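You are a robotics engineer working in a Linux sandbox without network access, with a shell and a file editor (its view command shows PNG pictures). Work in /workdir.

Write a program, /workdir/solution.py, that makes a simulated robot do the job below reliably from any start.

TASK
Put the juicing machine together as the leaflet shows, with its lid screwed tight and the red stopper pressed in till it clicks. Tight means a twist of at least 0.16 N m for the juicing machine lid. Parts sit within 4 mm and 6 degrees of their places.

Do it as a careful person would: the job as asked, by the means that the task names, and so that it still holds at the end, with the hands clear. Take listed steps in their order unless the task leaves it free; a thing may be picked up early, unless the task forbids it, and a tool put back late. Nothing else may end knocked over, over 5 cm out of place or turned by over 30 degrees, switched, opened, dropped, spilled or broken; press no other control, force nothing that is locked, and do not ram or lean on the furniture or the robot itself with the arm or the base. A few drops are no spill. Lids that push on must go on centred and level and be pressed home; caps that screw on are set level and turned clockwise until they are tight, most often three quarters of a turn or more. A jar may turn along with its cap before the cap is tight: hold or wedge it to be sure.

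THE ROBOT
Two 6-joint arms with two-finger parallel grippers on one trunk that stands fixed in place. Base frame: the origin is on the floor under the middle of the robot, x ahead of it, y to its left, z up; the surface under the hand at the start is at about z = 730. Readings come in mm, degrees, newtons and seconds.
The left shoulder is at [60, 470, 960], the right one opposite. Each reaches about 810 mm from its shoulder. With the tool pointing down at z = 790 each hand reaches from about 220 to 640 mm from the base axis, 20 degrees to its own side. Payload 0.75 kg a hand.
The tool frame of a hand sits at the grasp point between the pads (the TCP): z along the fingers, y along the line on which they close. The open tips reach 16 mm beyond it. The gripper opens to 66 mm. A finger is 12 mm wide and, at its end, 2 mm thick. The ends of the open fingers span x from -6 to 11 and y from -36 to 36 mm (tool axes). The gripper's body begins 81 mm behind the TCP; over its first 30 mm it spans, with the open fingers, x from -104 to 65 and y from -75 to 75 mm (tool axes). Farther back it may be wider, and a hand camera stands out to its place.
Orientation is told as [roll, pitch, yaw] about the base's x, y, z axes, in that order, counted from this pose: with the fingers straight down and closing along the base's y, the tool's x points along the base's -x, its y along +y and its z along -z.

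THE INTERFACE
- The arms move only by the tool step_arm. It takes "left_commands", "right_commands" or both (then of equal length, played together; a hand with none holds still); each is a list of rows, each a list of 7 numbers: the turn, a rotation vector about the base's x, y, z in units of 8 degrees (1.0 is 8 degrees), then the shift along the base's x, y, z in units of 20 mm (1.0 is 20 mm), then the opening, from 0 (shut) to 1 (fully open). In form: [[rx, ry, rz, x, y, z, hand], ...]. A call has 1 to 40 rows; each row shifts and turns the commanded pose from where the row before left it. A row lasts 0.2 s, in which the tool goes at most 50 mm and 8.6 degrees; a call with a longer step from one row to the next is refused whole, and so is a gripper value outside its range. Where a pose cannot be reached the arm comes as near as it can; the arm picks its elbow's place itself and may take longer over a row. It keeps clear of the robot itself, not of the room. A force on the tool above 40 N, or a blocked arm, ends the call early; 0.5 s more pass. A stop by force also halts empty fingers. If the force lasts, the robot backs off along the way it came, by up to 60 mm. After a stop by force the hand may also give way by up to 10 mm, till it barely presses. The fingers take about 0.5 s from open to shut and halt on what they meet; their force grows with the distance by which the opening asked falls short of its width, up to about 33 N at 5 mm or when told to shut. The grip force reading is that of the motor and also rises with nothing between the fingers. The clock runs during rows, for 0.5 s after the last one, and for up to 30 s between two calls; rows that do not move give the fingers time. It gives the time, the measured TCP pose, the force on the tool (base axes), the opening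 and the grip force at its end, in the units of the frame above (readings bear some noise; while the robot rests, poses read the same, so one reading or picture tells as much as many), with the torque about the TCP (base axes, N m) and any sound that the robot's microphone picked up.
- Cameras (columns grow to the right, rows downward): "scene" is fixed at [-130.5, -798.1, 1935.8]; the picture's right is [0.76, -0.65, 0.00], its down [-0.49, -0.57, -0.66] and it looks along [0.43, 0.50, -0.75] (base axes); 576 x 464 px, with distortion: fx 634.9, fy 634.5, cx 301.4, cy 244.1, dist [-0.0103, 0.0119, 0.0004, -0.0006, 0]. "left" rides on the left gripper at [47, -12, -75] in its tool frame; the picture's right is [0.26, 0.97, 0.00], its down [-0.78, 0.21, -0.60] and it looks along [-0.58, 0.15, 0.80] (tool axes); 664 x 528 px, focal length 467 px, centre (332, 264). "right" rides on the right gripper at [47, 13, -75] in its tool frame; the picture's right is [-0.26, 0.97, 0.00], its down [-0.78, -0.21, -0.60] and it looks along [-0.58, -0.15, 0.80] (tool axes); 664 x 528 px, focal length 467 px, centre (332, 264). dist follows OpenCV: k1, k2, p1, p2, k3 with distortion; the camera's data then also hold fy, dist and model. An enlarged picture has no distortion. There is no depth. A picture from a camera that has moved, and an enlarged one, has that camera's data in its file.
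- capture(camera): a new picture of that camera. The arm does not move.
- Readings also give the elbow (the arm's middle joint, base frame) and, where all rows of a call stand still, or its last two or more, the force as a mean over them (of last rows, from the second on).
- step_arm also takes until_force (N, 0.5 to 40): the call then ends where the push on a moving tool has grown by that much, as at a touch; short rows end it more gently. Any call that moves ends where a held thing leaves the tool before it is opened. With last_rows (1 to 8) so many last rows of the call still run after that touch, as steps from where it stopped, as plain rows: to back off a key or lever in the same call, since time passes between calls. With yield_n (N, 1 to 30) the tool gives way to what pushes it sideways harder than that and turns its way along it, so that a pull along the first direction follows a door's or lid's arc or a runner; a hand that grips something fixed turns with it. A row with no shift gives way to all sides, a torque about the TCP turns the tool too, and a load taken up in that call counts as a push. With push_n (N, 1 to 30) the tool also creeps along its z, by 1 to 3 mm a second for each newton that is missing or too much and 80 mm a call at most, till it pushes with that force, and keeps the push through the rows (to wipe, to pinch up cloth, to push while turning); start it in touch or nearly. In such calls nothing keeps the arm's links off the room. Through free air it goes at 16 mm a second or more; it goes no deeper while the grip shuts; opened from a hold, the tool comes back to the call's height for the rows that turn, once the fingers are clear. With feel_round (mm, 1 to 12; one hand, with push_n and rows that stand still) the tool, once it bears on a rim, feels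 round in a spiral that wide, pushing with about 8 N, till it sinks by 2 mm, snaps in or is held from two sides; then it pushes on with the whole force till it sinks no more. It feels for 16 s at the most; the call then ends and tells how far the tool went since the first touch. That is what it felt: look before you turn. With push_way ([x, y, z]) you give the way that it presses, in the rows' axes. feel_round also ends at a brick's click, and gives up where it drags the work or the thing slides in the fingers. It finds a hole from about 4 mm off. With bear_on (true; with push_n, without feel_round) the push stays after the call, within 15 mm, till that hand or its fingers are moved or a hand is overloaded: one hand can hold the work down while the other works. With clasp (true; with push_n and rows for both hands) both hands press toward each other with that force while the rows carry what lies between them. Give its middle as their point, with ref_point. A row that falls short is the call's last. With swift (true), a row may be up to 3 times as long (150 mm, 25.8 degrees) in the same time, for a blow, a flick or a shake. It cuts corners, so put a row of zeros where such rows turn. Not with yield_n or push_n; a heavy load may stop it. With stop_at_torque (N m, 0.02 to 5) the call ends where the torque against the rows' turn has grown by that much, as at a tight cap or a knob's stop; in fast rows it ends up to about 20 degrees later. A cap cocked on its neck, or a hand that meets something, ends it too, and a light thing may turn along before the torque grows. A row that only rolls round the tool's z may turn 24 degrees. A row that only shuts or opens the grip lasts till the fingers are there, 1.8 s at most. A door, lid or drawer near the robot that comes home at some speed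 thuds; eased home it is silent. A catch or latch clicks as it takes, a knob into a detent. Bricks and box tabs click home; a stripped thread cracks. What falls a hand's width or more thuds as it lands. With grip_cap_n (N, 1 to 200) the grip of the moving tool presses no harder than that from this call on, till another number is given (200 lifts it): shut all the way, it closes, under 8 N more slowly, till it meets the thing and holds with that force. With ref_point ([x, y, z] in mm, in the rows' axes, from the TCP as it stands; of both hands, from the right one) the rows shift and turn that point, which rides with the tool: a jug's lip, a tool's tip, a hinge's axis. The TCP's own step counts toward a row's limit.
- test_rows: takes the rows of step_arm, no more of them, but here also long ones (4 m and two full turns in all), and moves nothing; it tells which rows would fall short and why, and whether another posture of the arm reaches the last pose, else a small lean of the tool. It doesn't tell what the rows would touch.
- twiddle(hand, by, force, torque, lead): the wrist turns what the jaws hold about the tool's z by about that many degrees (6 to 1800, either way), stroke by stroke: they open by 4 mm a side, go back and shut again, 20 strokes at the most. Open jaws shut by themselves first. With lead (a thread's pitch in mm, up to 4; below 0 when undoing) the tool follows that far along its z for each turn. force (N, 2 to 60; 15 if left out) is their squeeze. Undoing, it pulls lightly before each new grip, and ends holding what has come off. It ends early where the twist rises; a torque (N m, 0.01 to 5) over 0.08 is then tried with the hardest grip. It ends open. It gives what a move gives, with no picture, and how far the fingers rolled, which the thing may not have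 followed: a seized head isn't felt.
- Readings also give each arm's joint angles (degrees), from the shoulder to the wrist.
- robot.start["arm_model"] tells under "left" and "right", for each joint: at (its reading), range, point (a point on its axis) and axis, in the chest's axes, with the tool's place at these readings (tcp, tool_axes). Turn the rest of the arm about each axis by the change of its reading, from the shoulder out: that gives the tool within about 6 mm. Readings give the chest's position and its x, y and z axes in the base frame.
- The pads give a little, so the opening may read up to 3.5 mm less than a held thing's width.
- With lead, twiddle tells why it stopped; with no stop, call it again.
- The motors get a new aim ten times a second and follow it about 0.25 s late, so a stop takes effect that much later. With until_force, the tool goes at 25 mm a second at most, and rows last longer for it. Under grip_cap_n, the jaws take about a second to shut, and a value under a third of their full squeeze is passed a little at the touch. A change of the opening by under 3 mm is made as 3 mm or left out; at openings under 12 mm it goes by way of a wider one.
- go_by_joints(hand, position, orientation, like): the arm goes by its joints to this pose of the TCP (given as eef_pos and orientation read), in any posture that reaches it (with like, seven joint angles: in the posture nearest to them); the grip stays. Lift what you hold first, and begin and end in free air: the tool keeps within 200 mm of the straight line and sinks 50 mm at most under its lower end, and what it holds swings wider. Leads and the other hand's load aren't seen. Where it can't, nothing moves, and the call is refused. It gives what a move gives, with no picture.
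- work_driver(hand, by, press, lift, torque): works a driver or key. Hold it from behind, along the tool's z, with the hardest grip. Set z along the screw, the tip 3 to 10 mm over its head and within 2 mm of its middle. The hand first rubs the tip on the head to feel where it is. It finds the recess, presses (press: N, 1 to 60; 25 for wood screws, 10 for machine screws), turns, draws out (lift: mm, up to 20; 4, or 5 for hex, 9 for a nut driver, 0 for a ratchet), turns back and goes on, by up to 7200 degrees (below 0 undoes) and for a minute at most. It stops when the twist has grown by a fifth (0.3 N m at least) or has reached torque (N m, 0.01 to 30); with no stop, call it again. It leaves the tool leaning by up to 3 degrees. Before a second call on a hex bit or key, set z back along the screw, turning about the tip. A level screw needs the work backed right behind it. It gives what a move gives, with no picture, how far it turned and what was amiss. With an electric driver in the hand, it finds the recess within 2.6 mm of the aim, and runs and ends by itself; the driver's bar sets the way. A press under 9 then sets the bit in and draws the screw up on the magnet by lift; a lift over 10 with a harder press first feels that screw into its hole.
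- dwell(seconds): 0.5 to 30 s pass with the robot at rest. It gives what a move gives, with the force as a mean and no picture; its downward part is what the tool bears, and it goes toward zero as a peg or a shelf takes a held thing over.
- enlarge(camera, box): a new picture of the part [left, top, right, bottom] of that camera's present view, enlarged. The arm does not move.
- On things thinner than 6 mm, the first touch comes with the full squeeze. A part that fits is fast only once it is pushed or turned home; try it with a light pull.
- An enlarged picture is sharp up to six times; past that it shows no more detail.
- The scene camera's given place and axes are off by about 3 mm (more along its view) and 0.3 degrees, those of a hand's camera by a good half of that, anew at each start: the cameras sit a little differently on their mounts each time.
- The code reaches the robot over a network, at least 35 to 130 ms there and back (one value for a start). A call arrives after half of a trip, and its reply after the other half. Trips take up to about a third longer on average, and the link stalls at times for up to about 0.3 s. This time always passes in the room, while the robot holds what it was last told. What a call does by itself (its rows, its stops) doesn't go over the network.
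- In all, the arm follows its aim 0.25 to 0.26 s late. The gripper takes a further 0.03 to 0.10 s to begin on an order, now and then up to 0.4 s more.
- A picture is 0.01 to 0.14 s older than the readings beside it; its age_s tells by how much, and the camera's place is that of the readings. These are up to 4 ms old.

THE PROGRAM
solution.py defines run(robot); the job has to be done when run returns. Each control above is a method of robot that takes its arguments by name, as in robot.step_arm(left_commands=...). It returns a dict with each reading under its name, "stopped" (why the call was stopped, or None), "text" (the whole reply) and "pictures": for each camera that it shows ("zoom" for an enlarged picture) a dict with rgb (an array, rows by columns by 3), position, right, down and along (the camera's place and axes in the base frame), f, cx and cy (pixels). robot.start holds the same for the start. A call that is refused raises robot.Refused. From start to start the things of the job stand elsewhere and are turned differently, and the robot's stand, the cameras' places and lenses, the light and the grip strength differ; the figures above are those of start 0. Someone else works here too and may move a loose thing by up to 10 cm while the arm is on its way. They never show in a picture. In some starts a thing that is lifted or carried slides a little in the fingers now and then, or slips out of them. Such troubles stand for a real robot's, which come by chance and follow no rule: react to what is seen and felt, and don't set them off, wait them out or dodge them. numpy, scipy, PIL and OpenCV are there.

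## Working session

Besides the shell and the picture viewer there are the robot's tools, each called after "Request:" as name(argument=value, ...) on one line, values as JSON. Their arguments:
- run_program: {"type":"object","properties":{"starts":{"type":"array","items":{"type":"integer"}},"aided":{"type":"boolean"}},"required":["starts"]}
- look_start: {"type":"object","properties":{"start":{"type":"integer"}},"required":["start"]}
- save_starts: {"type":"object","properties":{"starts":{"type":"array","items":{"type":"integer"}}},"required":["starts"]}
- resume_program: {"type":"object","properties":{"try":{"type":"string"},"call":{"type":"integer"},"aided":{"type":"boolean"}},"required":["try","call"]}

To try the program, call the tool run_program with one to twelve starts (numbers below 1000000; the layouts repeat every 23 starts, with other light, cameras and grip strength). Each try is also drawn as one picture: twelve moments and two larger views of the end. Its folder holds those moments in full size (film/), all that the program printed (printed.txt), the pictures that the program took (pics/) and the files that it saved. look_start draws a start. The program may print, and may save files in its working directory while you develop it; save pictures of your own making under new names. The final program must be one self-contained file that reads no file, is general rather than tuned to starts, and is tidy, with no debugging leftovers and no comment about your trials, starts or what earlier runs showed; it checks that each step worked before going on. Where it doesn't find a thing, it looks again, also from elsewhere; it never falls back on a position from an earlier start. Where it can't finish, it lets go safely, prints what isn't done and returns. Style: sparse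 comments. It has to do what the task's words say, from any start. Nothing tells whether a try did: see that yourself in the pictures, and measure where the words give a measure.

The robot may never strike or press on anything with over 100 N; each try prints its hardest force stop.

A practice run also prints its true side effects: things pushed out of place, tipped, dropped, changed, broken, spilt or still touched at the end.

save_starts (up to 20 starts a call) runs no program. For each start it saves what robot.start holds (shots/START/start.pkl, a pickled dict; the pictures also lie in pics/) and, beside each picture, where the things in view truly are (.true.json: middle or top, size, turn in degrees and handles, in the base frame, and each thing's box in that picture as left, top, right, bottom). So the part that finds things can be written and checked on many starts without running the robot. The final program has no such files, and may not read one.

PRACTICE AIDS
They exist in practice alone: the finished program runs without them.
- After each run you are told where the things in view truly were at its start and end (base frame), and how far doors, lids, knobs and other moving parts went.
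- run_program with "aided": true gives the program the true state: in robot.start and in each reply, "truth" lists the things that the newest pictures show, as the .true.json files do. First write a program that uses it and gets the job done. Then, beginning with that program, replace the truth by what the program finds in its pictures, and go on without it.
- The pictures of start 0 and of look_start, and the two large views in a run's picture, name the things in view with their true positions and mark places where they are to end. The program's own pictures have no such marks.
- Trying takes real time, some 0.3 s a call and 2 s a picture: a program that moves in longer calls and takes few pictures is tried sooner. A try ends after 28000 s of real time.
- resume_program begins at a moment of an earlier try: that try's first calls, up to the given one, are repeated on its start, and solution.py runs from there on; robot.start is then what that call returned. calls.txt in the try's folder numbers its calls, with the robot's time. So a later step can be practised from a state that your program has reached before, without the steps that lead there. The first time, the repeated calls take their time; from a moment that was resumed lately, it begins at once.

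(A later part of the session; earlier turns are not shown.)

```bash
cd /workdir; ls; ls dev; wc -l dev/p*.py; md5sum solution.py /tmp/solution_058.py; ls /tmp/dev_058 /tmp/dev_061 2>&1 | head -40
```

```text
dev
mont.py
pics
runs
shots
solution.py
start0
C.py
L.sh
R.py
S.sh
V.py
__pycache__
build.py
c1.py
c2.py
c3.py
c4.py
c5.py
c6.py
c7.py
c8.py
c9.py
d1.py
d2.py
d3.py
d4.py
d5.py
devlib.py
dry.py
dryall.sh
e1.py
e2.py
e3.py
e4.py
ed.py
f0.py
f1.py
f2.py
f3.py
f4.py
g1.py
g2.py
g3.py
harness.py
l1.py
old_p7.txt
p1_geometry.py
p2_shapes.py
p3_vision.py
p4_world.py
p5_motion.py
p6_find.py
p7_job.py
replay.py
resid.sh
s1.py
sol_full.py
t1.py
t2.py
t3.py
t4.py
x0.py
   254 dev/p1_geometry.py
    98 dev/p2_shapes.py
   172 dev/p3_vision.py
   272 dev/p4_world.py
   258 dev/p5_motion.py
   149 dev/p6_find.py
   830 dev/p7_job.py
  2033 total
c1143a1420287a5e5bcbfd2961223d1b  solution.py
89fcd10474971906b3b7790e567d6a23  /tmp/solution_058.py
/tmp/dev_058:
C.py
L.sh
R.py
S.sh
V.py
__pycache__
build.py
c1.py
c2.py
c3.py
c4.py
c5.py
c6.py
c7.py
c8.py
c9.py
d1.py
d2.py
d3.py
d4.py
d5.py
devlib.py
dry.py
dryall.sh
e1.py
e2.py
e3.py
e4.py
ed.py
f0.py
f1.py
f2.py
f3.py
f4.py
g1.py
g2.py
g3.py
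harness.py
l1.py
```

```bash
cd /workdir; sed -n 1,420p dev/p7_job.py
```

```text
# ---------------------------------------------------------------- how each part is held and where it goes

class Grip:
    """The finger tips take a part at this radius and height, across this width, opened to this gap.

    The hand leans outward to suit a sloping wall, and may slant about the line on which it closes.
    The spare slants only serve to set a fallen part right again; one that is upside down is taken lower on its body.
    """

    def __init__(self, radius, height, width, gap, slants=(0, 12, 24), lean=0.0, force=200, spare=(42, 55)):
        self.radius, self.width, self.gap, self.force = radius, width, gap, force
        self.back = about("y", lean) @ UP
        each = np.array(sorted({sign * slant for slant in slants + spare for sign in (-1, 1)}) * 2)
        flips = np.repeat((0, 180), len(each) // 2)
        axes = about("y", lean) @ np.array([[0, 1, 0], [1, 0, 0], [0, 0, -1]]) @ about("z", flips) @ about("y", each)
        heights = height - 9 * (np.abs(each) > 120)
        self.poses = frame((radius, 0, 0) + heights[:, None] * UP - 11 * axes[:, :, 2], axes)
        self.cost = ((np.abs(each) - slants[0]) / 30) ** 2 + 30 * np.isin(np.abs(each), spare)


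class Seat:
    """The place of a part on the one below it, and the heights above that place that matter on the way in.

    The part clears everything at `top`, is lined up at each of the `gates`, may be let go once it
    is down to `engaged`, and is held no lower than `floor`. It may have to be turned by up to
    `swivel` before it fits.
    """

    def __init__(self, below, local, top=0, gates=(), engaged=0, floor=-3, swivel=0):
        self.below, self.local = below, local
        self.top, self.gates, self.engaged, self.floor, self.swivel = top, gates, engaged, floor, swivel

    @property
    def pose(self):
        return self.below.pose @ self.local if self.below else self.local

    def offset(self, body):
        """How far the part is from here: sideways, in height and in tilt."""
        gap = body.place - self.pose[:3, 3]
        return norm(gap[:2]), gap[2], tilt_of(inverse(self.pose) @ body.pose)


GRIPS = {"base": Grip(67.2, 151, 5, 26, (0, 15, 25, 35, 45)),
         "beaker": Grip(40.6, 82, 3, 24, lean=3.9), "cup": Grip(40.6, 82, 3, 24, lean=3.9),
         "sieve": Grip(40.7, 27, 10.5, 28), "bowl": Grip(62.6, 69, 3, 24, lean=1.5),
         "seal": Grip(0, 16, 38, 49, (0, 8, 16, 26), force=4, spare=(45, 60, 75, 90, 105, 120, 135, 165)),
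         "cage": Grip(55.4, 59, 5, 22), "strainer": Grip(52.6, 67, 10.5, 27, lean=28),
         "auger": Grip(0, 68, 21.4, 40, (0, 12, 24, 36), spare=(50, 65, 80)),
         "lid": Grip(0, 64, 54, 66, (0, 12, 24, 36), spare=(50, 65, 80)),
         "hopper": Grip(46, 35, 2.5, 20, (0, 12), lean=42),
         "pusher": Grip(0, 74, 31, 50, (24, 36, 48, 60), spare=(75, 90)),
         "stopper": Grip(0, 24, 21.8, 42, (45, 60, 75, 90, 105, 120), spare=(135, 165))}
PRESSES = {"seal": Grip(0, 24, 0, 28, (0, 4), spare=()), "stopper": Grip(0, 37, 0, 8, (0, 10, 20), spare=(55,))}
SEATS = {"cup": ("base", polar(RING_RADIUS, PULP_SIDE, PLATE_TOP), 4, [4], 6),
         "beaker": ("base", polar(RING_RADIUS, JUICE_SIDE, PLATE_TOP), 4, [4], 6),
         "sieve": ("beaker", UP * 68.5, 22, [12], 6),
         "bowl": ("base", UP * DECK, 46, [16], 11),
         "seal": ("base", UP * DECK, 85, [41, 16], 18, 11),
         "cage": ("bowl", UP * 5, 80, [80], 36, 28),
         "strainer": ("bowl", UP * 5, 80, [30], 34, 26),
         "auger": ("base", UP * (DECK + 20), 65, [26], 19, -3, 60),
         "lid": ("bowl", UP * 79, 21, [6], 3),
         "hopper": ("lid", UP * 65, 16, [16], 8),
         "pusher": ("hopper", UP * -32, 76, [50], 25),
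         "stopper": ("bowl", polar(SPOUT_RADIUS, JUICE_SIDE, 11.7), 12.3, [12.3], 9)}
SIDES = {"left": ("lid", "bowl", "hopper", "auger", "pusher"),
         "right": ("sieve", "cage", "strainer", "cup", "beaker", "seal", "stopper")}
TURN_STEP = 15
TURNS = spun(np.arange(0, 360, TURN_STEP))
COLLAR = np.r_[-120:121:15, 170, 180, 190]  # clear of the notches for the spouts
PADS = frame((0, 0, 11))
AWKWARD = 24.0
ATTEMPTS = 6
LID_TRAVEL, LID_TURN, LID_TORQUE = 5.0, 270.0, 0.38


def hover(arm, seat):
    """Where a load waits, counted from clear of its seat: the way on from there takes up the shoulder's friction."""
    return 25 * UP + 14 * unit((arm.shoulder - seat.pose[:3, 3]) * (1, 1, 0))


# ---------------------------------------------------------------- looking

class Eyes:
    """Finds the parts and keeps their estimates fresh."""

    def __init__(self, world, mover):
        self.world, self.mover, self.things = world, mover, world.things

    def view(self, arm, target, size, dips, subject=None, busy=()):
        """Looks at a spot from where the least is in the way; the other hand is about to take the busy poses."""
        world, other = self.world, self.world.other(arm)
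        options = np.array([(swing, dip, far) for swing in range(-45, 46, 15) for dip in dips for far in (0, 60, 130)])
        poses = np.array([viewpoint(arm, target, bearing(target - arm.shoulder) + swing, dip, 170 + 2.2 * size + far)
                          for swing, dip, far in options])
        cost = Space(world, arm, gap=FULL_GAP, busy=busy).cost(poses, margin=44) / 2
        cost += (((options - (0, dips[0], 0)) / (45, 25, 90)) ** 2).sum(1)
        screens = [(body.shape, body.pose) for body in world.known() if body is not subject]
        screens += other.solids(busy[0] if busy else None)
        points = target + [polar(0.7 * size, angle, z * size) for angle in range(0, 360, 45) for z in (-0.6, 0.6)]
        for i in np.argsort(cost)[:25]:
            eye = carry(poses[i], world.cameras[arm.name].local[:3, 3])
            cost[i] += 8 * np.any([shape.hides(pose, eye, points) for shape, pose in screens], axis=0).mean() - 8
            cost[i] += min(length_of(arm.pose, poses[i]) / 60, 1)
        if not np.isfinite(cost.min()):
            raise Failure(f"the {arm.name} hand finds no place to look from")
        if arm.opening < 1:
            self.mover.jaws(arm, FULL_GAP)
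        if length_of(arm.pose, poses[cost.argmin()]) > 20:
            self.mover.travel(arm, poses[cost.argmin()])
        return world.look(arm.name)

    def watch(self, arm, body, pose, busy):
        """Sets this hand's camera on the part's coming pose."""
        self.view(arm, carry(pose, body.shape.middle), min(body.shape.size, 75), (28, 15, 42), body, busy)

    def park(self, arm):
        self.mover.travel(arm, viewpoint(arm, np.array([500, 380 * arm.side, 745]), 0, 72, 410))

    def examine(self, body, arms):
        """Looks at a part with these hands' cameras and the fixed one. Returns the best share of it found."""
        found = [self.world.look(arm.name) for arm in arms]
        found.append(self.world.look("scene", body.middle, 2 * body.shape.size + 110))
        return max(each.get(body, 0) for each in found)

    def confirm(self, body, arms):
        """Makes sure that a thing at rest has not been moved."""
        if body not in self.world.seen and self.examine(body, arms) < SEEN / 2:
            body.vague = True
            raise Failure(f"the {body.name} is not where it was")

    def doubt(self, body):
        """Allows for the play that a part has in its seat."""
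        self.world.loosen(body, np.r_[0.5, 0.5, 0, 0, 0, DEG if body.parent else 0.2 * DEG])

    def survey(self):
        world = self.world
        for arm in world.arms.values():
            self.mover.travel(arm, viewpoint(arm, np.array([520, 0, 745]), -45 * arm.side, 42, 520))
        tiles = [View(world, world.shoot("scene", np.array([470, y, 760]), 480), world.cameras["scene"])
                 for y in (330, 0, -330)]
        for name, xs, ys in (("base", (450, 660), (-110, 140)), ("left tray", (450, 600), (220, 490)),
                             ("right tray", (450, 600), (-440, -180))):
            body = self.things[name]
            world.put(body, likeliest(world, body, tiles, xs, ys), np.r_[15, 15, 0.3, 0.002, 0.002, 2 * DEG])
            for tile in tiles:
                world.fit(tile.picture, [body])
            body.vague = False
        for arm in world.arms.values():
            world.look(arm.name)
        for arm in world.arms.values():
            views = (tiles[:2] if arm.name == "left" else tiles[1:]) + self.scan(arm)
            for name in SIDES[arm.name]:
                self.seek(self.things[name], views, (30 * arm.side, 620 * arm.side))

    def scan(self, arm):
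        """Views of this hand's half of the table."""
        views = []
        for x, y, heading, dip in ((520, 230, -45, 65), (520, 330, 0, 72), (300, 300, -25, 82)):
            self.mover.travel(arm, viewpoint(arm, np.array([x, y * arm.side, 745]), heading * arm.side, dip, 410))
            self.world.look(arm.name)
            views.append(View(self.world, self.world.picture, self.things[arm.name + " tray"]))
        return views

    def seek(self, body, views, ys, tilt=None):
        self.assume(body, likeliest(self.world, body, views, (200, 750), sorted(ys), tilt))

    def assume(self, body, pose):
        """The body rests on the table at about this pose."""
        self.world.put(body, pose, np.zeros(6))
        self.world.loosen(body, np.r_[4, 4, 0.3, 0.002, 0.002, 3 * DEG], frame(pose[:3, 3]))
        if body.name == "stopper":
            self.world.loosen(body, spread(1, 5))

    def trial(self, body, views, pose, askew):
        """Fits the thing to the views from this pose. Returns the share of it found in each."""
        self.assume(body, pose)
        if askew:
            self.world.loosen(body, spread(6, 8))
        return [self.world.fit(view.picture, [body]).get(body, 0) for view in views]

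    def refind(self, body, views):
        """Searches fresh views round the place where a loose thing was. Returns whether it is found."""
        before, bounds = body.pose, body.middle[:2, None] + (-130, 130)
        tilts = postures(body) if body.fallen else [min(postures(body), key=lambda tilt: abs(tilt - tilt_of(before)))]
        poses = [before] + [likeliest(self.world, body, views, *bounds, tilt) for tilt in tilts]
        poses += [end_for_end(body, pose) for pose in poses[1:] if on_side(pose)]
        for askew in (body.fallen, True):
            best = max(poses, key=lambda pose: sum(self.trial(body, views, pose, askew)) - 0.1 * (tilt_of(pose) > 45))
            if max(self.trial(body, views, best, askew)) > FOUND:
                body.vague, body.fallen = False, toppled(body)
                return True
        self.assume(body, before)
        return False

    def spot(self, arm, body, size, dips):
        """Looks for a loose thing from near by, and for neighbours that have shifted. Returns whether it is found."""
        world, body.vague = self.world, True
        found = self.view(arm, body.middle, size, dips, body)
        views = [View(world, world.picture, world.cameras[arm.name])]
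        if body.fallen:
            views.append(View(world, world.shoot("scene", body.middle, 340), world.cameras["scene"]))
        if not self.refind(body, views):
            return False
        for other, share in found.items():
            loose = other.name in SEATS and other is not body and not other.parent
            if loose and share < SEEN / 2 and norm(other.place - body.place) < 160:
                self.refind(other, views)
        return True

    def inspect(self, body):
        """Finds a loose thing anew, as it may have been moved or toppled; failing that, it is sought all over."""
        arm = min(self.world.arms.values(), key=lambda arm: (arm.load is not None, norm(arm.shoulder - body.place)))
        size, before = np.clip(body.shape.size, 50, 100), body.pose
        if self.spot(arm, body, size, (62, 50, 74)):
            return
        body.fallen = body.name in SEATS
        if self.spot(arm, body, 110, (74, 62, 50)):
            return
        for seeker in (arm, self.world.other(arm)) if body.fallen else ():
            views = self.scan(seeker)
            for tilt in postures(body):
                self.seek(body, views, (-60 * seeker.side, 680 * seeker.side), tilt)
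                if self.spot(seeker, body, size, (50, 62, 74)):
                    return
        self.assume(body, before)
        raise Failure(f"cannot find the {body.name}")


# ---------------------------------------------------------------- handling

class Hands:
    """Takes parts, sets them down, presses and turns them."""

    def __init__(self, world, mover, eyes):
        self.world, self.mover, self.eyes, self.base = world, mover, eyes, world.things["base"]

    def backward(self, body, hold):
        """The way along which the fingers leave the part."""
        grip = GRIPS[body.name]
        return body.pose[:3, :3] @ about("z", bearing(hold[:3, 3])) @ grip.back if grip.radius else UP

    def holds(self, body):
        """The tool poses that grip the part, in its own axes, by turn about its axis and by slant."""
        first = bearing(body.pose[2, :3]) + 90 if body.lying else 0
        return TURNS[:, None] @ spun(first) @ GRIPS[body.name].poses

    def costs(self, arm, body, grip, *stations):
        return Space(self.world, arm, [body, self.world.other(arm)], grip.gap).cost(*stations)

    def placing(self, arm, body, seat):
        """How awkward it is to set the part on the seat with each hold."""
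        poses = seat.pose @ self.holds(body)
        cost = self.costs(arm, body, GRIPS[body.name], shifted(poses, UP * max(seat.floor, 0)),
                          shifted(poses, UP * seat.top + hover(arm, seat)))
        return np.max([np.roll(cost, -steps, 0) for steps in range(seat.swivel // TURN_STEP + 1)], axis=0)

    def choose(self, arm, body, seat=None):
        """The best hold for taking the part, the tool's pose with it on the seat, and how awkward they are."""
        grip, holds = GRIPS[body.name], self.holds(body)
        poses = body.pose @ holds
        backs = np.array([[self.backward(body, hold) for hold in row] for row in holds])
        take = self.costs(arm, body, grip, poses, shifted(poses, 60 * backs))
        take += grip.cost + 0.3 * self.world.rng.random(take.shape)
        if body.lying:
            askew = np.maximum(np.abs(poses[..., 2, 1]) - abs(grip.back[0]), 0)
            take += np.where(askew < 0.55, (askew / 0.07) ** 2, np.inf)
        if seat is None:
            return holds.reshape(-1, 4, 4)[take.argmin()], None, take.min()
        total = take[:, None] + self.placing(arm, body, seat)
        if body.name in KEYED:
            total[~np.eye(len(TURNS), dtype=bool)] = np.inf
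        i, j, k = np.unravel_index(total.argmin(), total.shape)
        return holds[i, k], seat.pose @ holds[j, k], total.min()

    def approach(self, arm, body, hold, gap, back, clear):
        """Brings the fingers to the hold from this far back, where they are clear, looking twice on the way."""
        world, mover = self.world, self.mover
        mover.travel(arm, shifted(body.pose @ hold, back * (clear + 35)))
        world.loosen(body, np.r_[1, 1, 0, 0, 0, 0], frame(body.local[:3, 3]))
        if self.eyes.examine(body, [arm]) < SEEN:
            raise Failure(f"the {body.name} is not where it was")
        mover.jaws(arm, gap)
        mover.reach(arm, shifted(body.pose @ hold, back * clear), 2.0)
        if self.eyes.examine(body, [arm]) < SEEN:
            raise Failure(f"the {body.name} is not where it was")
        mover.reach(arm, body.pose @ hold, 1.2, speed=50)

    def pick(self, arm, body, hold):
        world, mover, grip = self.world, self.mover, GRIPS[body.name]
        back = self.backward(body, hold)
        depth = ((body.shape.corners - hold[:3, 3]) @ body.pose[:3, :3].T @ back).max()
        self.approach(arm, body, hold, grip.gap, back, max(depth, -5) + 23)
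        mover.jaws(arm, 0, grip_cap_n=grip.force)
        if not max(grip.width - 4.5, 0.3) < arm.gap < grip.width + 4:
            raise Failure(f"the fingers missed the {body.name}")
        world.attach(body, arm)
        arm.load = body
        mover.check(arm, mover.straight(arm, shifted(arm.pose, UP * 30), 50))
        self.check_hold(arm, 1.5, [arm])

    def holding(self, arm):
        return arm.load is not None and arm.gap > max(GRIPS[arm.load.name].width - 6, 0.3)

    def find_load(self, arm, slip, arms):
        """Finds out how the part now lies in the fingers. Returns whether it is there."""
        for doubt in (slip, 4):
            self.world.loosen(arm.load, spread(doubt, 2 * doubt), PADS)
            if self.holding(arm) and self.eyes.examine(arm.load, arms) >= SEEN:
                return True
        return False

    def check_hold(self, arm, slip, arms):
        if not self.find_load(arm, slip, arms):
            raise Failure(f"lost hold or sight of the {arm.load.name}")

    def goal(self, arm, seat, planned, height, aside=0):
        """The tool pose, near the planned one, that holds the load this high above the seat."""
        pose, local = shifted(seat.pose, UP * height + aside), arm.load.local
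        if arm.load.name not in KEYED:
            axes = pose[:3, :3].T @ planned[:3, :3] @ local[:3, :3]
            pose = pose @ spun(np.arctan2(axes[1, 0] - axes[0, 1], axes[0, 0] + axes[1, 1]) / DEG)
        return pose @ inverse(local)

    def sink(self, arm, seat, planned, floor, aside=0, swivel=0):
        """Lowers the load in short steps, till it bears on something or is down to this height.

        Where it bears too early, it is turned by up to the swivel. Returns the plan, turned likewise.
        """
        aim = height = seat.offset(arm.load)[1]
        turns = [4.0 * np.sign(swivel)] * (abs(swivel) // 4)
        while height > floor + 2 and aim > floor - 4:
            if height - aim < 4.5:
                aim = min(aim, height) - 3
            elif turns and height > seat.engaged:
                planned = spun(turns.pop()) @ planned
            else:
                break
            reply = self.mover.nudge(arm, self.goal(arm, seat, planned, aim, aside), arm.load.place, touching=True)
            height = seat.offset(arm.load)[1]
            if reply["stopped"]:
                break
        self.mover.relax(arm)
        return planned

    def lower(self, arm, seat, planned):
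        """Takes the load through the seat's gates; where it catches, it is raised and tried a little to one side."""
        mover, body = self.mover, arm.load
        cameras = [arm, self.world.other(arm)]
        mover.travel(arm, self.goal(arm, seat, planned, seat.top, hover(arm, seat)))
        self.eyes.doubt(seat.below)
        self.check_hold(arm, 1.5, cameras)
        self.eyes.confirm(self.base, cameras)
        if seat.top > seat.gates[0] + 5:
            mover.reach(arm, self.goal(arm, seat, planned, seat.top + 8), 2.0, body.place, 40)
        tried, first = [], planned
        while len(tried) < 14:
            gate = max([gate for gate in seat.gates if gate < seat.offset(body)[1] + 4] + seat.gates[-1:])
            aside = polar(0.6 * np.sqrt(tried.count(gate)), 137.5 * len(tried))
            tried.append(gate)
            mover.reach(arm, self.goal(arm, seat, planned, gate + 7, aside), 1.5, body.place, 40)
            self.check_hold(arm, 0.5, cameras)
            mover.reach(arm, self.goal(arm, seat, planned, gate + 4, aside), 0.7, body.place, 40)
            floor = max([lower + 7 for lower in seat.gates if lower < gate] + [seat.floor])
            swivel = seat.swivel if twist_between(first, planned)[5] < 20 * DEG else -seat.swivel
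            planned = self.sink(arm, seat, planned, floor, aside, swivel)
            self.check_hold(arm, 1, cameras)
            if seat.offset(body)[1] < seat.engaged and self.centred(arm, seat, planned):
                return
        raise Failure(f"the {body.name} does not go in")

    def centred(self, arm, seat, planned):
        """Whether the load may be let go. One that has to drop the last bit is lined up once more."""
        for _ in range(3):
            if seat.floor < 15 or seat.offset(arm.load)[0] < 1.5:
                break
            self.mover.reach(arm, self.goal(arm, seat, planned, seat.floor + 1), 0.7, arm.load.place, 40)
            self.check_hold(arm, 0.5, [arm, self.world.other(arm)])
        return seat.offset(arm.load)[0] < 3

    def release(self, arm):
        """Opens the fingers and draws them off the part."""
        body, mover = arm.load, self.mover
        back = self.backward(body, inverse(body.local))
        self.world.attach(body, None)
        arm.load = None
        mover.jaws(arm, GRIPS[body.name].gap, grip_cap_n=200)
        mover.straight(arm, shifted(arm.pose, back * 30), 50)

    def free_spots(self, arm, body):
        """Points on the table that are away from everything and handy for this arm, best first."""
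        spots = grid((255, 571), (-480, 481), 15.0).astype(float)
        spots[:, 2] = floor_under(self.world, spots)
        points = np.concatenate([carry(other.pose, other.shape.skin(SKIN_STEP))
                                 for other in self.world.known() if other is not body])
        room = cKDTree(points[points[:, 2] > TRAY + 2, :2]).query(spots[:, :2])[0] - max(body.shape.radius, 30)
        away, reach = (np.linalg.norm(spots[:, :2] - point, axis=1)
                       for point in ((380, 340 * arm.side), arm.shoulder[:2]))
        excess = [(40 - room) / 8, (285 - spots[:, 0]) / 25, (275 - reach) / 12, away / 100]
        return spots[(np.maximum(excess, 0) ** 2).sum(0).argsort()[:50:5]]

    def landing(self, arm, spots):
        """The pose in which to set the load down. One that cannot be stood up is laid so that it can be next time."""
        body, angles = arm.load, np.arange(-180, 180, 15)[:, None]
        space = Space(self.world, arm, [body])
        for tilt, spot in product(postures(body), spots):
            ways = frame(spot, about("z", bearing(arm.shoulder - spot) + angles))
            poses = ways @ resting(body, tilt) @ (TURNS if tilt else TURNS[:1])
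            tools = poses @ inverse(body.local)
            cost = space.cost(tools, shifted(tools, UP * 30))
            if tilt:
                cost += ((angles + 60 * arm.side) / 30) ** 2 + (tools[..., 2, 1] / 0.1) ** 2
            if np.isfinite(cost.min()):
                return poses.reshape(-1, 4, 4)[cost.argmin()]
        raise Failure(f"no way to set the {body.name} down")

    def set_aside(self, arm):
        """Sets the load down where it is easy to take again."""
        body = arm.load
        pose = self.landing(arm, self.free_spots(arm, body))
```

```bash
cd /workdir; sed -n 420,830p dev/p7_job.py
```

```text
        pose = self.landing(arm, self.free_spots(arm, body))
        self.mover.travel(arm, shifted(pose @ inverse(body.local), UP * 30))
        self.find_load(arm, 1.5, [arm])
        self.mover.reach(arm, shifted(pose @ inverse(body.local), UP * 8), 2.0, speed=40)
        self.let_down(arm)
        self.eyes.assume(body, pose)

    def let_down(self, arm):
        """Lowers the load onto whatever is under it, and lets go."""
        body = arm.load
        height = carry(body.pose, body.shape.corners)[:, 2].min() - floor_under(self.world, body.place[None])[0]
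        self.sink(arm, Seat(None, shifted(body.pose, -UP * height)), arm.pose, -4)
        self.release(arm)

    def press(self, body, seat):
        """Pushes the part straight down with the finger tips, one of them on its high side, ever harder."""
        world, mover, grip = self.world, self.mover, PRESSES[body.name]
        holds = (TURNS[:, None] @ grip.poses).reshape(-1, 4, 4)
        poses = seat.pose @ holds
        arms = list(world.arms.values())
        cost = np.array([self.costs(arm, body, grip, poses, shifted(poses, UP * 45)) for arm in arms])
        cost += np.tile(10 * grip.cost, len(TURNS)) + grip.gap * np.abs(poses[:, :2, 0] @ body.pose[:2, 2])
        if not np.isfinite(cost.min()):
            raise Failure(f"no way to press the {body.name}")
        cost += [[length_of(arm.pose, pose) / 200 for pose in poses] for arm in arms]
        i, j = np.unravel_index(cost.argmin(), cost.shape)
        arm, hold = arms[i], holds[j]
        self.eyes.watch(world.other(arm), body, seat.pose, [poses[j], shifted(poses[j], UP * 100)])
        _, height, tilt = seat.offset(body)
        raised = max(height, 0) + 6 + body.shape.radius * np.sin(tilt * DEG)
        if tilt > 8:
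            top = (carry(body.pose, UP * body.shape.height) - seat.pose[:3, 3]) * (1, 1, 0)
            hold = shifted(hold, unit(top) * min(norm(top), 4.5) @ seat.pose[:3, :3])
        if length_of(arm.pose, shifted(seat.pose @ hold, UP * (raised + 20))) > 25:
            mover.travel(arm, shifted(seat.pose @ hold, UP * (raised + 20)))
        self.eyes.examine(body, [arm, world.other(arm)])
        mover.jaws(arm, grip.gap)
        mover.reach(arm, shifted(seat.pose @ hold, UP * raised), 1.0, speed=40)
        for push in np.arange(3, 30, 1.5):
            home = seat.pose @ hold
            reply = mover.strain(arm, shifted(home, UP * (arm.place[2] - home[2, 3] - 1)), -push * UP, 2)
            sunk = body.name == "seal" and arm.place[2] - home[2, 3] < 3
            if reply["stopped"] or world.clicked() or arm.force[2] > (22 if sunk else 32) or sunk and push >= 15:
                break
        mover.relax(arm)
        mover.straight(arm, shifted(arm.pose, UP * 35), 50)

    def roll_to(self, arm, angle):
        """Turns the open hand on the spot, to this angle of its last joint."""
        left = angle - arm.joints(arm.read)[5]
        count = int(abs(left) / 8) + 1
        self.mover.roll(arm, left / count, count)

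    def wind(self, arm):
        """One clockwise stroke, in small steps once the twist rises. Returns whether it got tight."""
        lead = LID_TRAVEL / LID_TURN
        for _ in range(12):
            count = min(int((160 - arm.joints(arm.read)[5]) / 6), 40)
            if count < 2:
                break
            if self.mover.roll(arm, 6, count, lead, stop_at_torque=0.25)["stopped"]:
                for _ in range(10):
                    if self.mover.roll(arm, 2, 1, lead)[arm.name + "_ft_torque"][2] >= LID_TORQUE:
                        return True
                    if arm.joints(arm.read)[5] > 160:
                        break
        return False

    def screw(self, lid):
        """Turns the lid by its chute till it is tight, coming in from the side. Returns how far it went."""
        world, mover, turned = self.world, self.mover, 0.0
        arm = min(world.arms.values(), key=lambda arm: norm(arm.shoulder - lid.place))
        back = unit((arm.shoulder - lid.place) * (1, 1, 0))
        upright = frame(carry(lid.pose, (0, 0, 45)), about("z", bearing(-back)) @ DOWN_POSE)
        hold, entry = inverse(lid.pose) @ upright, arm.joints(upright)[5] - arm.offsets[5]
        self.eyes.watch(world.other(arm), lid, lid.pose, [upright @ spun(angle) for angle in (0, 90, 180, 270)])
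        self.approach(arm, lid, hold, FULL_GAP, back, 52)
        try:
            for force in (24, 24, 200, 200):
                self.roll_to(arm, -150)
                mover.reach(arm, frame(carry(lid.pose, hold[:3, 3]), about("z", bearing(-arm.pose[:3, 0])) @ DOWN_POSE))
                mover.jaws(arm, 0, grip_cap_n=force)
                mover.strain(arm, arm.pose, -3 * UP)
                start = arm.joints(arm.read)[5]
                tight = self.wind(arm)
                turned += arm.joints(arm.read)[5] - start
                mover.relax(arm)
                mover.jaws(arm, FULL_GAP, grip_cap_n=200)
                if tight:
                    return turned
            raise Failure("the lid does not get tight")
        finally:
            self.roll_to(arm, entry)
            mover.straight(arm, shifted(arm.pose, back * 70), 50)


# ---------------------------------------------------------------- the job

class Job:
    def __init__(self, robot):
        self.world = World(robot)
        self.mover = Mover(self.world)
        self.eyes = Eyes(self.world, self.mover)
        self.hands = Hands(self.world, self.mover, self.eyes)
        self.things, self.arms, self.base = self.world.things, self.world.arms, self.world.things["base"]
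        self.seats = {name: Seat(self.things[below], frame(point), *heights)
                      for name, (below, point, *heights) in SEATS.items()}
        self.trays = [self.things[name + " tray"] for name in self.arms]
        self.owner = {name: arm for arm in self.arms.values() for name in SIDES[arm.name]}
        self.todo = list(SEATS)

    @property
    def heading(self):
        return bearing(self.base.pose[:3, 0])

    def gaps(self, steps, bodies):
        """How near the base's plate comes to these bodies after each of the steps."""
        tree = cKDTree(np.concatenate([carry(body.pose, body.shape.skin(SKIN_STEP))[:, :2] for body in bodies]))
        sides = [np.linspace(a, b, int(norm(b - a) / 8) + 2) for a, b in self.base.shape.lines if a[2] < 5]
        rim = carry(self.base.pose, np.concatenate(sides))[:, :2] + steps[..., None, :2]
        return tree.query(rim, distance_upper_bound=30)[0].min(-1)

    def best_pull(self, arm):
        """The shift of the base after which this arm can point straight down at it, and how awkward that is."""
        lengths = np.arange(0, 300, 5)
        steps = lengths[:, None] * np.array([polar(1, angle) for angle in range(0, 360, 3)])[:, None]
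        gaps = np.minimum.accumulate(self.gaps(steps, self.trays)[:, 1:], axis=1)
        steps = steps[:, :-1]
        places = self.base.place + steps
        near, far = (np.linalg.norm((places - each.shoulder)[..., :2], axis=2) for each in (arm, self.world.other(arm)))
        excess = [(16 - gaps) / 2, (near - 525) / 6, (far - 595) / 12, (375 - places[..., 0]) / 8]
        cost = (np.maximum(excess, 0) ** 2).sum(0) + (steps[..., 1] / 50) ** 2 + lengths[:-1] / 500
        return steps.reshape(-1, 3)[cost.argmin()], cost.min()

    def place_base(self):
        """Has the base stand square where one of the arms can point straight down at it."""
        for _ in range(4):
            pulls = {arm: self.best_pull(arm) for arm in self.arms.values()}
            arm = min(pulls, key=lambda arm: pulls[arm][1] + 5 * (norm(pulls[arm][0]) > 25))
            if norm(pulls[arm][0]) <= 25 and abs(self.heading) < 15:
                break
            self.make_room(pulls[arm][0])
            self.pull_base(arm)

    def make_room(self, step):
        """Moves loose parts out of the base's way."""
        for body in (self.things[name] for name in self.todo):
            if not body.parent and self.gaps(np.linspace(0, 1.1, 30)[:, None] * step, [body]).min() < 16:
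                self.eyes.inspect(body)
                self.move(body)

    def way_to_move(self, arm, body):
        """How awkward it is for this arm to move the part, and the hold; best is one that stands it up."""
        if toppled(body):
            hold, _, cost = self.hands.choose(arm, body, Seat(None, frame(self.hands.free_spots(arm, body)[0])))
            if np.isfinite(cost):
                return cost, hold
        hold, _, cost = self.hands.choose(arm, body)
        return cost + 100 * toppled(body), hold

    def move(self, body):
        """Moves a loose part to a better place on the table. One that is too far for its arm goes to the other."""
        ways = {arm: self.way_to_move(arm, body) for arm in self.arms.values()}
        arm = min(ways, key=lambda arm: ways[arm][0] + AWKWARD * (arm is not self.owner[body.name]))
        cost, hold = ways[arm]
        if not np.isfinite(cost):
            raise Failure(f"no way to hold the {body.name}")
        self.owner[body.name] = arm
        self.eyes.park(self.world.other(arm))
        self.hands.pick(arm, body, hold)
        self.hands.set_aside(arm)

    def take_collar(self, arm):
        """Grips the base where a pull leaves it square, with the other hand watching. Returns the hold."""
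        base, grip, other = self.base, GRIPS["base"], self.world.other(arm)
        holds, step = spun(COLLAR)[:, None] @ grip.poses, self.best_pull(arm)[0]
        space = Space(self.world, arm, [base, other], grip.gap)
        ends = [pose @ holds for pose in (base.pose, shifted(base.pose, step))]
        cost = 2 * grip.cost + sum(space.cost(poses, shifted(poses, UP * 40)) for poses in ends)
        # Unless it is held on the side to which it goes, the base swings round.
        swing = norm(step) * wrapped(bearing(step) - self.heading - COLLAR) / 200
        cost += ((self.heading + swing[:, None]) / 7.5) ** 2
        if not np.isfinite(cost.min()):
            raise Failure("no way to hold the base")
        best = np.unravel_index(cost.argmin(), cost.shape)
        self.eyes.view(other, np.array([(base.place[0] + 330) / 2, base.place[1], TABLE + 100]), 90, (32, 45), base,
                       [poses[best] for poses in ends])
        self.eyes.confirm(base, [other])
        self.hands.approach(arm, base, holds[best], grip.gap, UP, 26)
        self.mover.jaws(arm, 0)
        return holds[best]

    def pull_base(self, arm):
        """Draws the base nearer by its collar, till it is there, swings round or slips out of the fingers."""
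        world, mover, base, other = self.world, self.mover, self.base, self.world.other(arm)
        hold = self.take_collar(arm)
        height, askew, drag, stalls = arm.place[2], max(abs(self.heading) + 4, 12), 10.0, 0
        for _ in range(30):
            step = self.best_pull(arm)[0]
            if norm(step) < 6 and abs(self.heading) < 12 or abs(self.heading) > askew or arm.gap < 2:
                break
            step = unit(step) * min(norm(step), 22)
            # The waist is weak, so a base that sticks is rocked along the arm's own line.
            step = step + (stalls > 0) * (-1) ** stalls * 14 * unit((arm.shoulder - arm.place) * (1, 1, 0))
            steer, before = about("z", np.clip(-self.heading, -4, 4)), arm.place
            point = base.place + step + steer @ (before - base.place)
            aim = frame(np.r_[point[:2], height], steer @ (base.pose @ hold)[:3, :3])
            mover.strain(arm, aim, drag * unit(step) + 8 * UP)
            moved = (arm.place - before) * (1, 1, 0)
            stalls = stalls + 1 if moved @ step < 0.25 * norm(step) ** 2 else 0
            drag = np.clip(norm(arm.force[:2]), 8, 25)
            base.local = shifted(base.pose, moved)
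            world.loosen(base, np.r_[3, 3, 0, 0, 0, 2 * DEG])
            world.look("scene", base.place + UP * 60, 400)
            world.look(other.name)
        mover.relax(arm)
        mover.jaws(arm, GRIPS["base"].gap)
        mover.straight(arm, shifted(arm.pose, UP * 50))
        world.loosen(base, np.r_[2, 2, 0, 0, 0, 1 * DEG])
        world.seen.discard(base)
        self.eyes.confirm(base, [other])

    def seat_for(self, arm, body):
        """A far hand has to slant, which leaves it no room deep in the bowl; it lets the seal slide down the shaft."""
        seat = self.seats[body.name]
        if body.name == "seal" and norm((self.base.place - arm.shoulder)[:2]) > 550:
            return Seat(seat.below, seat.local, seat.top, seat.gates[:1], engaged=37, floor=32)
        return seat

    def bring(self, body):
        """Takes the part from where it is to its seat."""
        hands = self.hands
        for moves in range(3):
            arm = self.owner[body.name]
            seat = self.seat_for(arm, body)
            if body.parent is None:
                self.eyes.inspect(body)
            if self.seated(body):
                return
            hold, planned, cost = hands.choose(arm, body, seat)
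            if cost < AWKWARD * (1 + 3 * moves):
                break
            self.move(body)
        else:
            raise Failure(f"no way to bring the {body.name} to its place")
        busy = [shifted(planned, UP * height) for height in (seat.gates[-1], seat.floor)]
        busy += [shifted(planned, UP * seat.top + hover(arm, seat))]
        busy += [shifted(body.pose @ hold, UP * height) for height in (0, 70)]
        self.eyes.watch(self.world.other(arm), body, shifted(seat.pose, UP * seat.gates[-1]), busy)
        self.eyes.confirm(self.base, [self.world.other(arm)])
        hands.pick(arm, body, hold)
        hands.lower(arm, seat, planned)
        hands.release(arm)

    def locate(self, body, drop):
        """Finds the part on the machine: most likely it has sunk by this much, or else it is caught on the way."""
        seat, start = self.seats[body.name], body.pose
        height = seat.offset(body)[1]
        arms = sorted(self.arms.values(), key=lambda arm: norm(arm.place - body.middle))
        likely = shifted(levelled(start) if height - drop < 3 else start, -UP * drop)
        guesses = [(likely, spread(1.5, 2)), (start, spread(3, 4))]
        guesses += [(shifted(start, UP * (gate - height)), spread(3, 4)) for gate in seat.gates if gate < height]
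        self.eyes.doubt(seat.below)

        def share(guess):
            self.world.put(body, *guess, self.base)
            return self.eyes.examine(body, arms)

        if share(guesses[0]) < PLAIN and share(max(guesses, key=share)) < 0.3:
            self.fell(body, start[:3, 3])
            raise Failure(f"cannot see the {body.name} on the machine")

    def fell(self, body, point):
        """The part is likely on the table below this point, any way up."""
        self.eyes.assume(body, frame((*point[:2], floor_under(self.world, point[None])[0])) @ resting(body))
        body.fallen = True

    def seated(self, body):
        aside, height, tilt = self.seats[body.name].offset(body)
        return aside < 3.5 and -LID_TRAVEL - 3 < height < 2.5 and tilt < max(4, 120 / body.shape.size)

    def ready_to_press(self, body):
        seat = self.seats[body.name]
        aside, height, tilt = seat.offset(body)
        return body.name in PRESSES and aside < 4.5 and height < seat.gates[0] - 3 and tilt < 30

    def press_home(self, body):
        """The stopper has to click. The seal is silent: it is pressed till it sinks no more."""
        seat = self.seats[body.name]
        for _ in range(4):
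            aside, height, _ = seat.offset(body)
            if self.world.clicked() or aside > 4.5:
                break
            self.hands.press(body, seat)
            self.locate(body, height)
            if height - seat.offset(body)[1] < 3:
                break
        if body.name == "stopper" and not self.world.clicked():
            raise Failure("the stopper does not click")

    def tighten(self, lid):
        turned = self.hands.screw(lid)
        self.world.loosen(self.things["bowl"], np.r_[1, 1, 0, 0, 0, 3 * DEG])
        self.locate(lid, min(turned / LID_TURN, 1) * LID_TRAVEL)
        if self.seats["lid"].offset(lid)[1] > 2 - LID_TRAVEL:
            raise Failure("the lid is not screwed down")

    def install(self, body):
        """Does whatever is still missing for the part to sit in its place."""
        name, seat = body.name, self.seats[body.name]
        if "bowl" in self.todo:
            self.place_base()
        if not (body.parent and (self.seated(body) or self.ready_to_press(body))):
            self.world.heard = ""
            self.bring(body)
            height = seat.offset(body)[1]
            self.locate(body, max(height - seat.gates[-1], 0) if name in PRESSES else height)
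        if name in PRESSES:
            self.press_home(body)
        if not (self.seated(body) or name == "stopper" and seat.offset(body)[1] < 4):
            raise Failure(f"the {name} is not seated")
        if name == "lid":
            self.tighten(body)

    def review(self):
        """Looks again at the parts that stand loosely on the machine; one that is gone is due again."""
        for name in ("pusher", "hopper", "sieve", "beaker", "cup"):
            body, arm = self.things[name], self.arms["left" if name == "cup" else "right"]
            if name not in self.todo and body not in self.world.seen:
                self.eyes.view(arm, body.middle, 70, (42, 28, 55), body)
                if body not in self.world.seen and self.eyes.examine(body, [arm]) < SEEN / 2:
                    self.world.attach(body, None)
                    self.todo.insert(0, name)

    def recover(self):
        """Frees the hands after a step that went wrong, and finds the base again if it has been moved."""
        for arm in self.arms.values():
            if arm.opening == 0:
                self.mover.relax(arm)
            if arm.load and not self.hands.holding(arm):
                self.dropped(arm)
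            elif arm.opening == 0 and not arm.load:
                self.mover.jaws(arm, min(arm.gap + 20, FULL_GAP), grip_cap_n=200)
                self.mover.straight(arm, shifted(arm.pose, UP * 40), 50)
        moved = self.base.vague
        if moved:
            self.eyes.inspect(self.base)
        for arm in self.arms.values():
            if arm.load:
                self.hands.set_aside(arm)
        if moved:
            self.review()

    def dropped(self, arm):
        """The load is out of the fingers: it is either on the machine or on the table below the hand."""
        body = arm.load
        aside, height, _ = self.seats[body.name].offset(body)
        self.hands.release(arm)
        if aside < 20:
            self.locate(body, height)
        else:
            self.fell(body, body.place)

    def attempt(self, step, *arguments):
        try:
            step(*arguments)
            return True
        except (Failure, self.world.robot.Refused, ValueError, cv2.error) as failure:
            print(f"setback: {failure}")
            return False

    def persist(self, step):
        if not any(self.attempt(self.recover) and self.attempt(step) for _ in range(ATTEMPTS)):
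            raise Failure(f"gave up after {ATTEMPTS} attempts")

    def next_part(self):
        self.install(self.things[self.todo[0]])
        self.todo.pop(0)

    def stand_back(self):
        for arm in self.arms.values():
            self.eyes.view(arm, self.base.place + UP * 190, 110, (35, 25, 45), self.base)

    def assemble(self):
        self.persist(self.eyes.survey)
        for _ in range(3):
            while self.todo:
                self.persist(self.next_part)
            self.persist(self.stand_back)
            self.persist(self.review)
            if not self.todo:
                return
        raise Failure("the parts do not stay in their places")

    def withdraw(self):
        """Leaves unfinished work with the hands empty and out of the way."""
        self.attempt(self.recover)
        for arm in self.arms.values():
            if arm.load:
                self.attempt(self.hands.let_down, arm)
            self.attempt(self.eyes.park, arm)


def run(robot):
    job = Job(robot)
    try:
        job.assemble()
    except Failure as failure:
        print(failure)
        job.withdraw()
    print("not done: " + ", ".join(job.todo) if job.todo else "the juicing machine is put together")
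```

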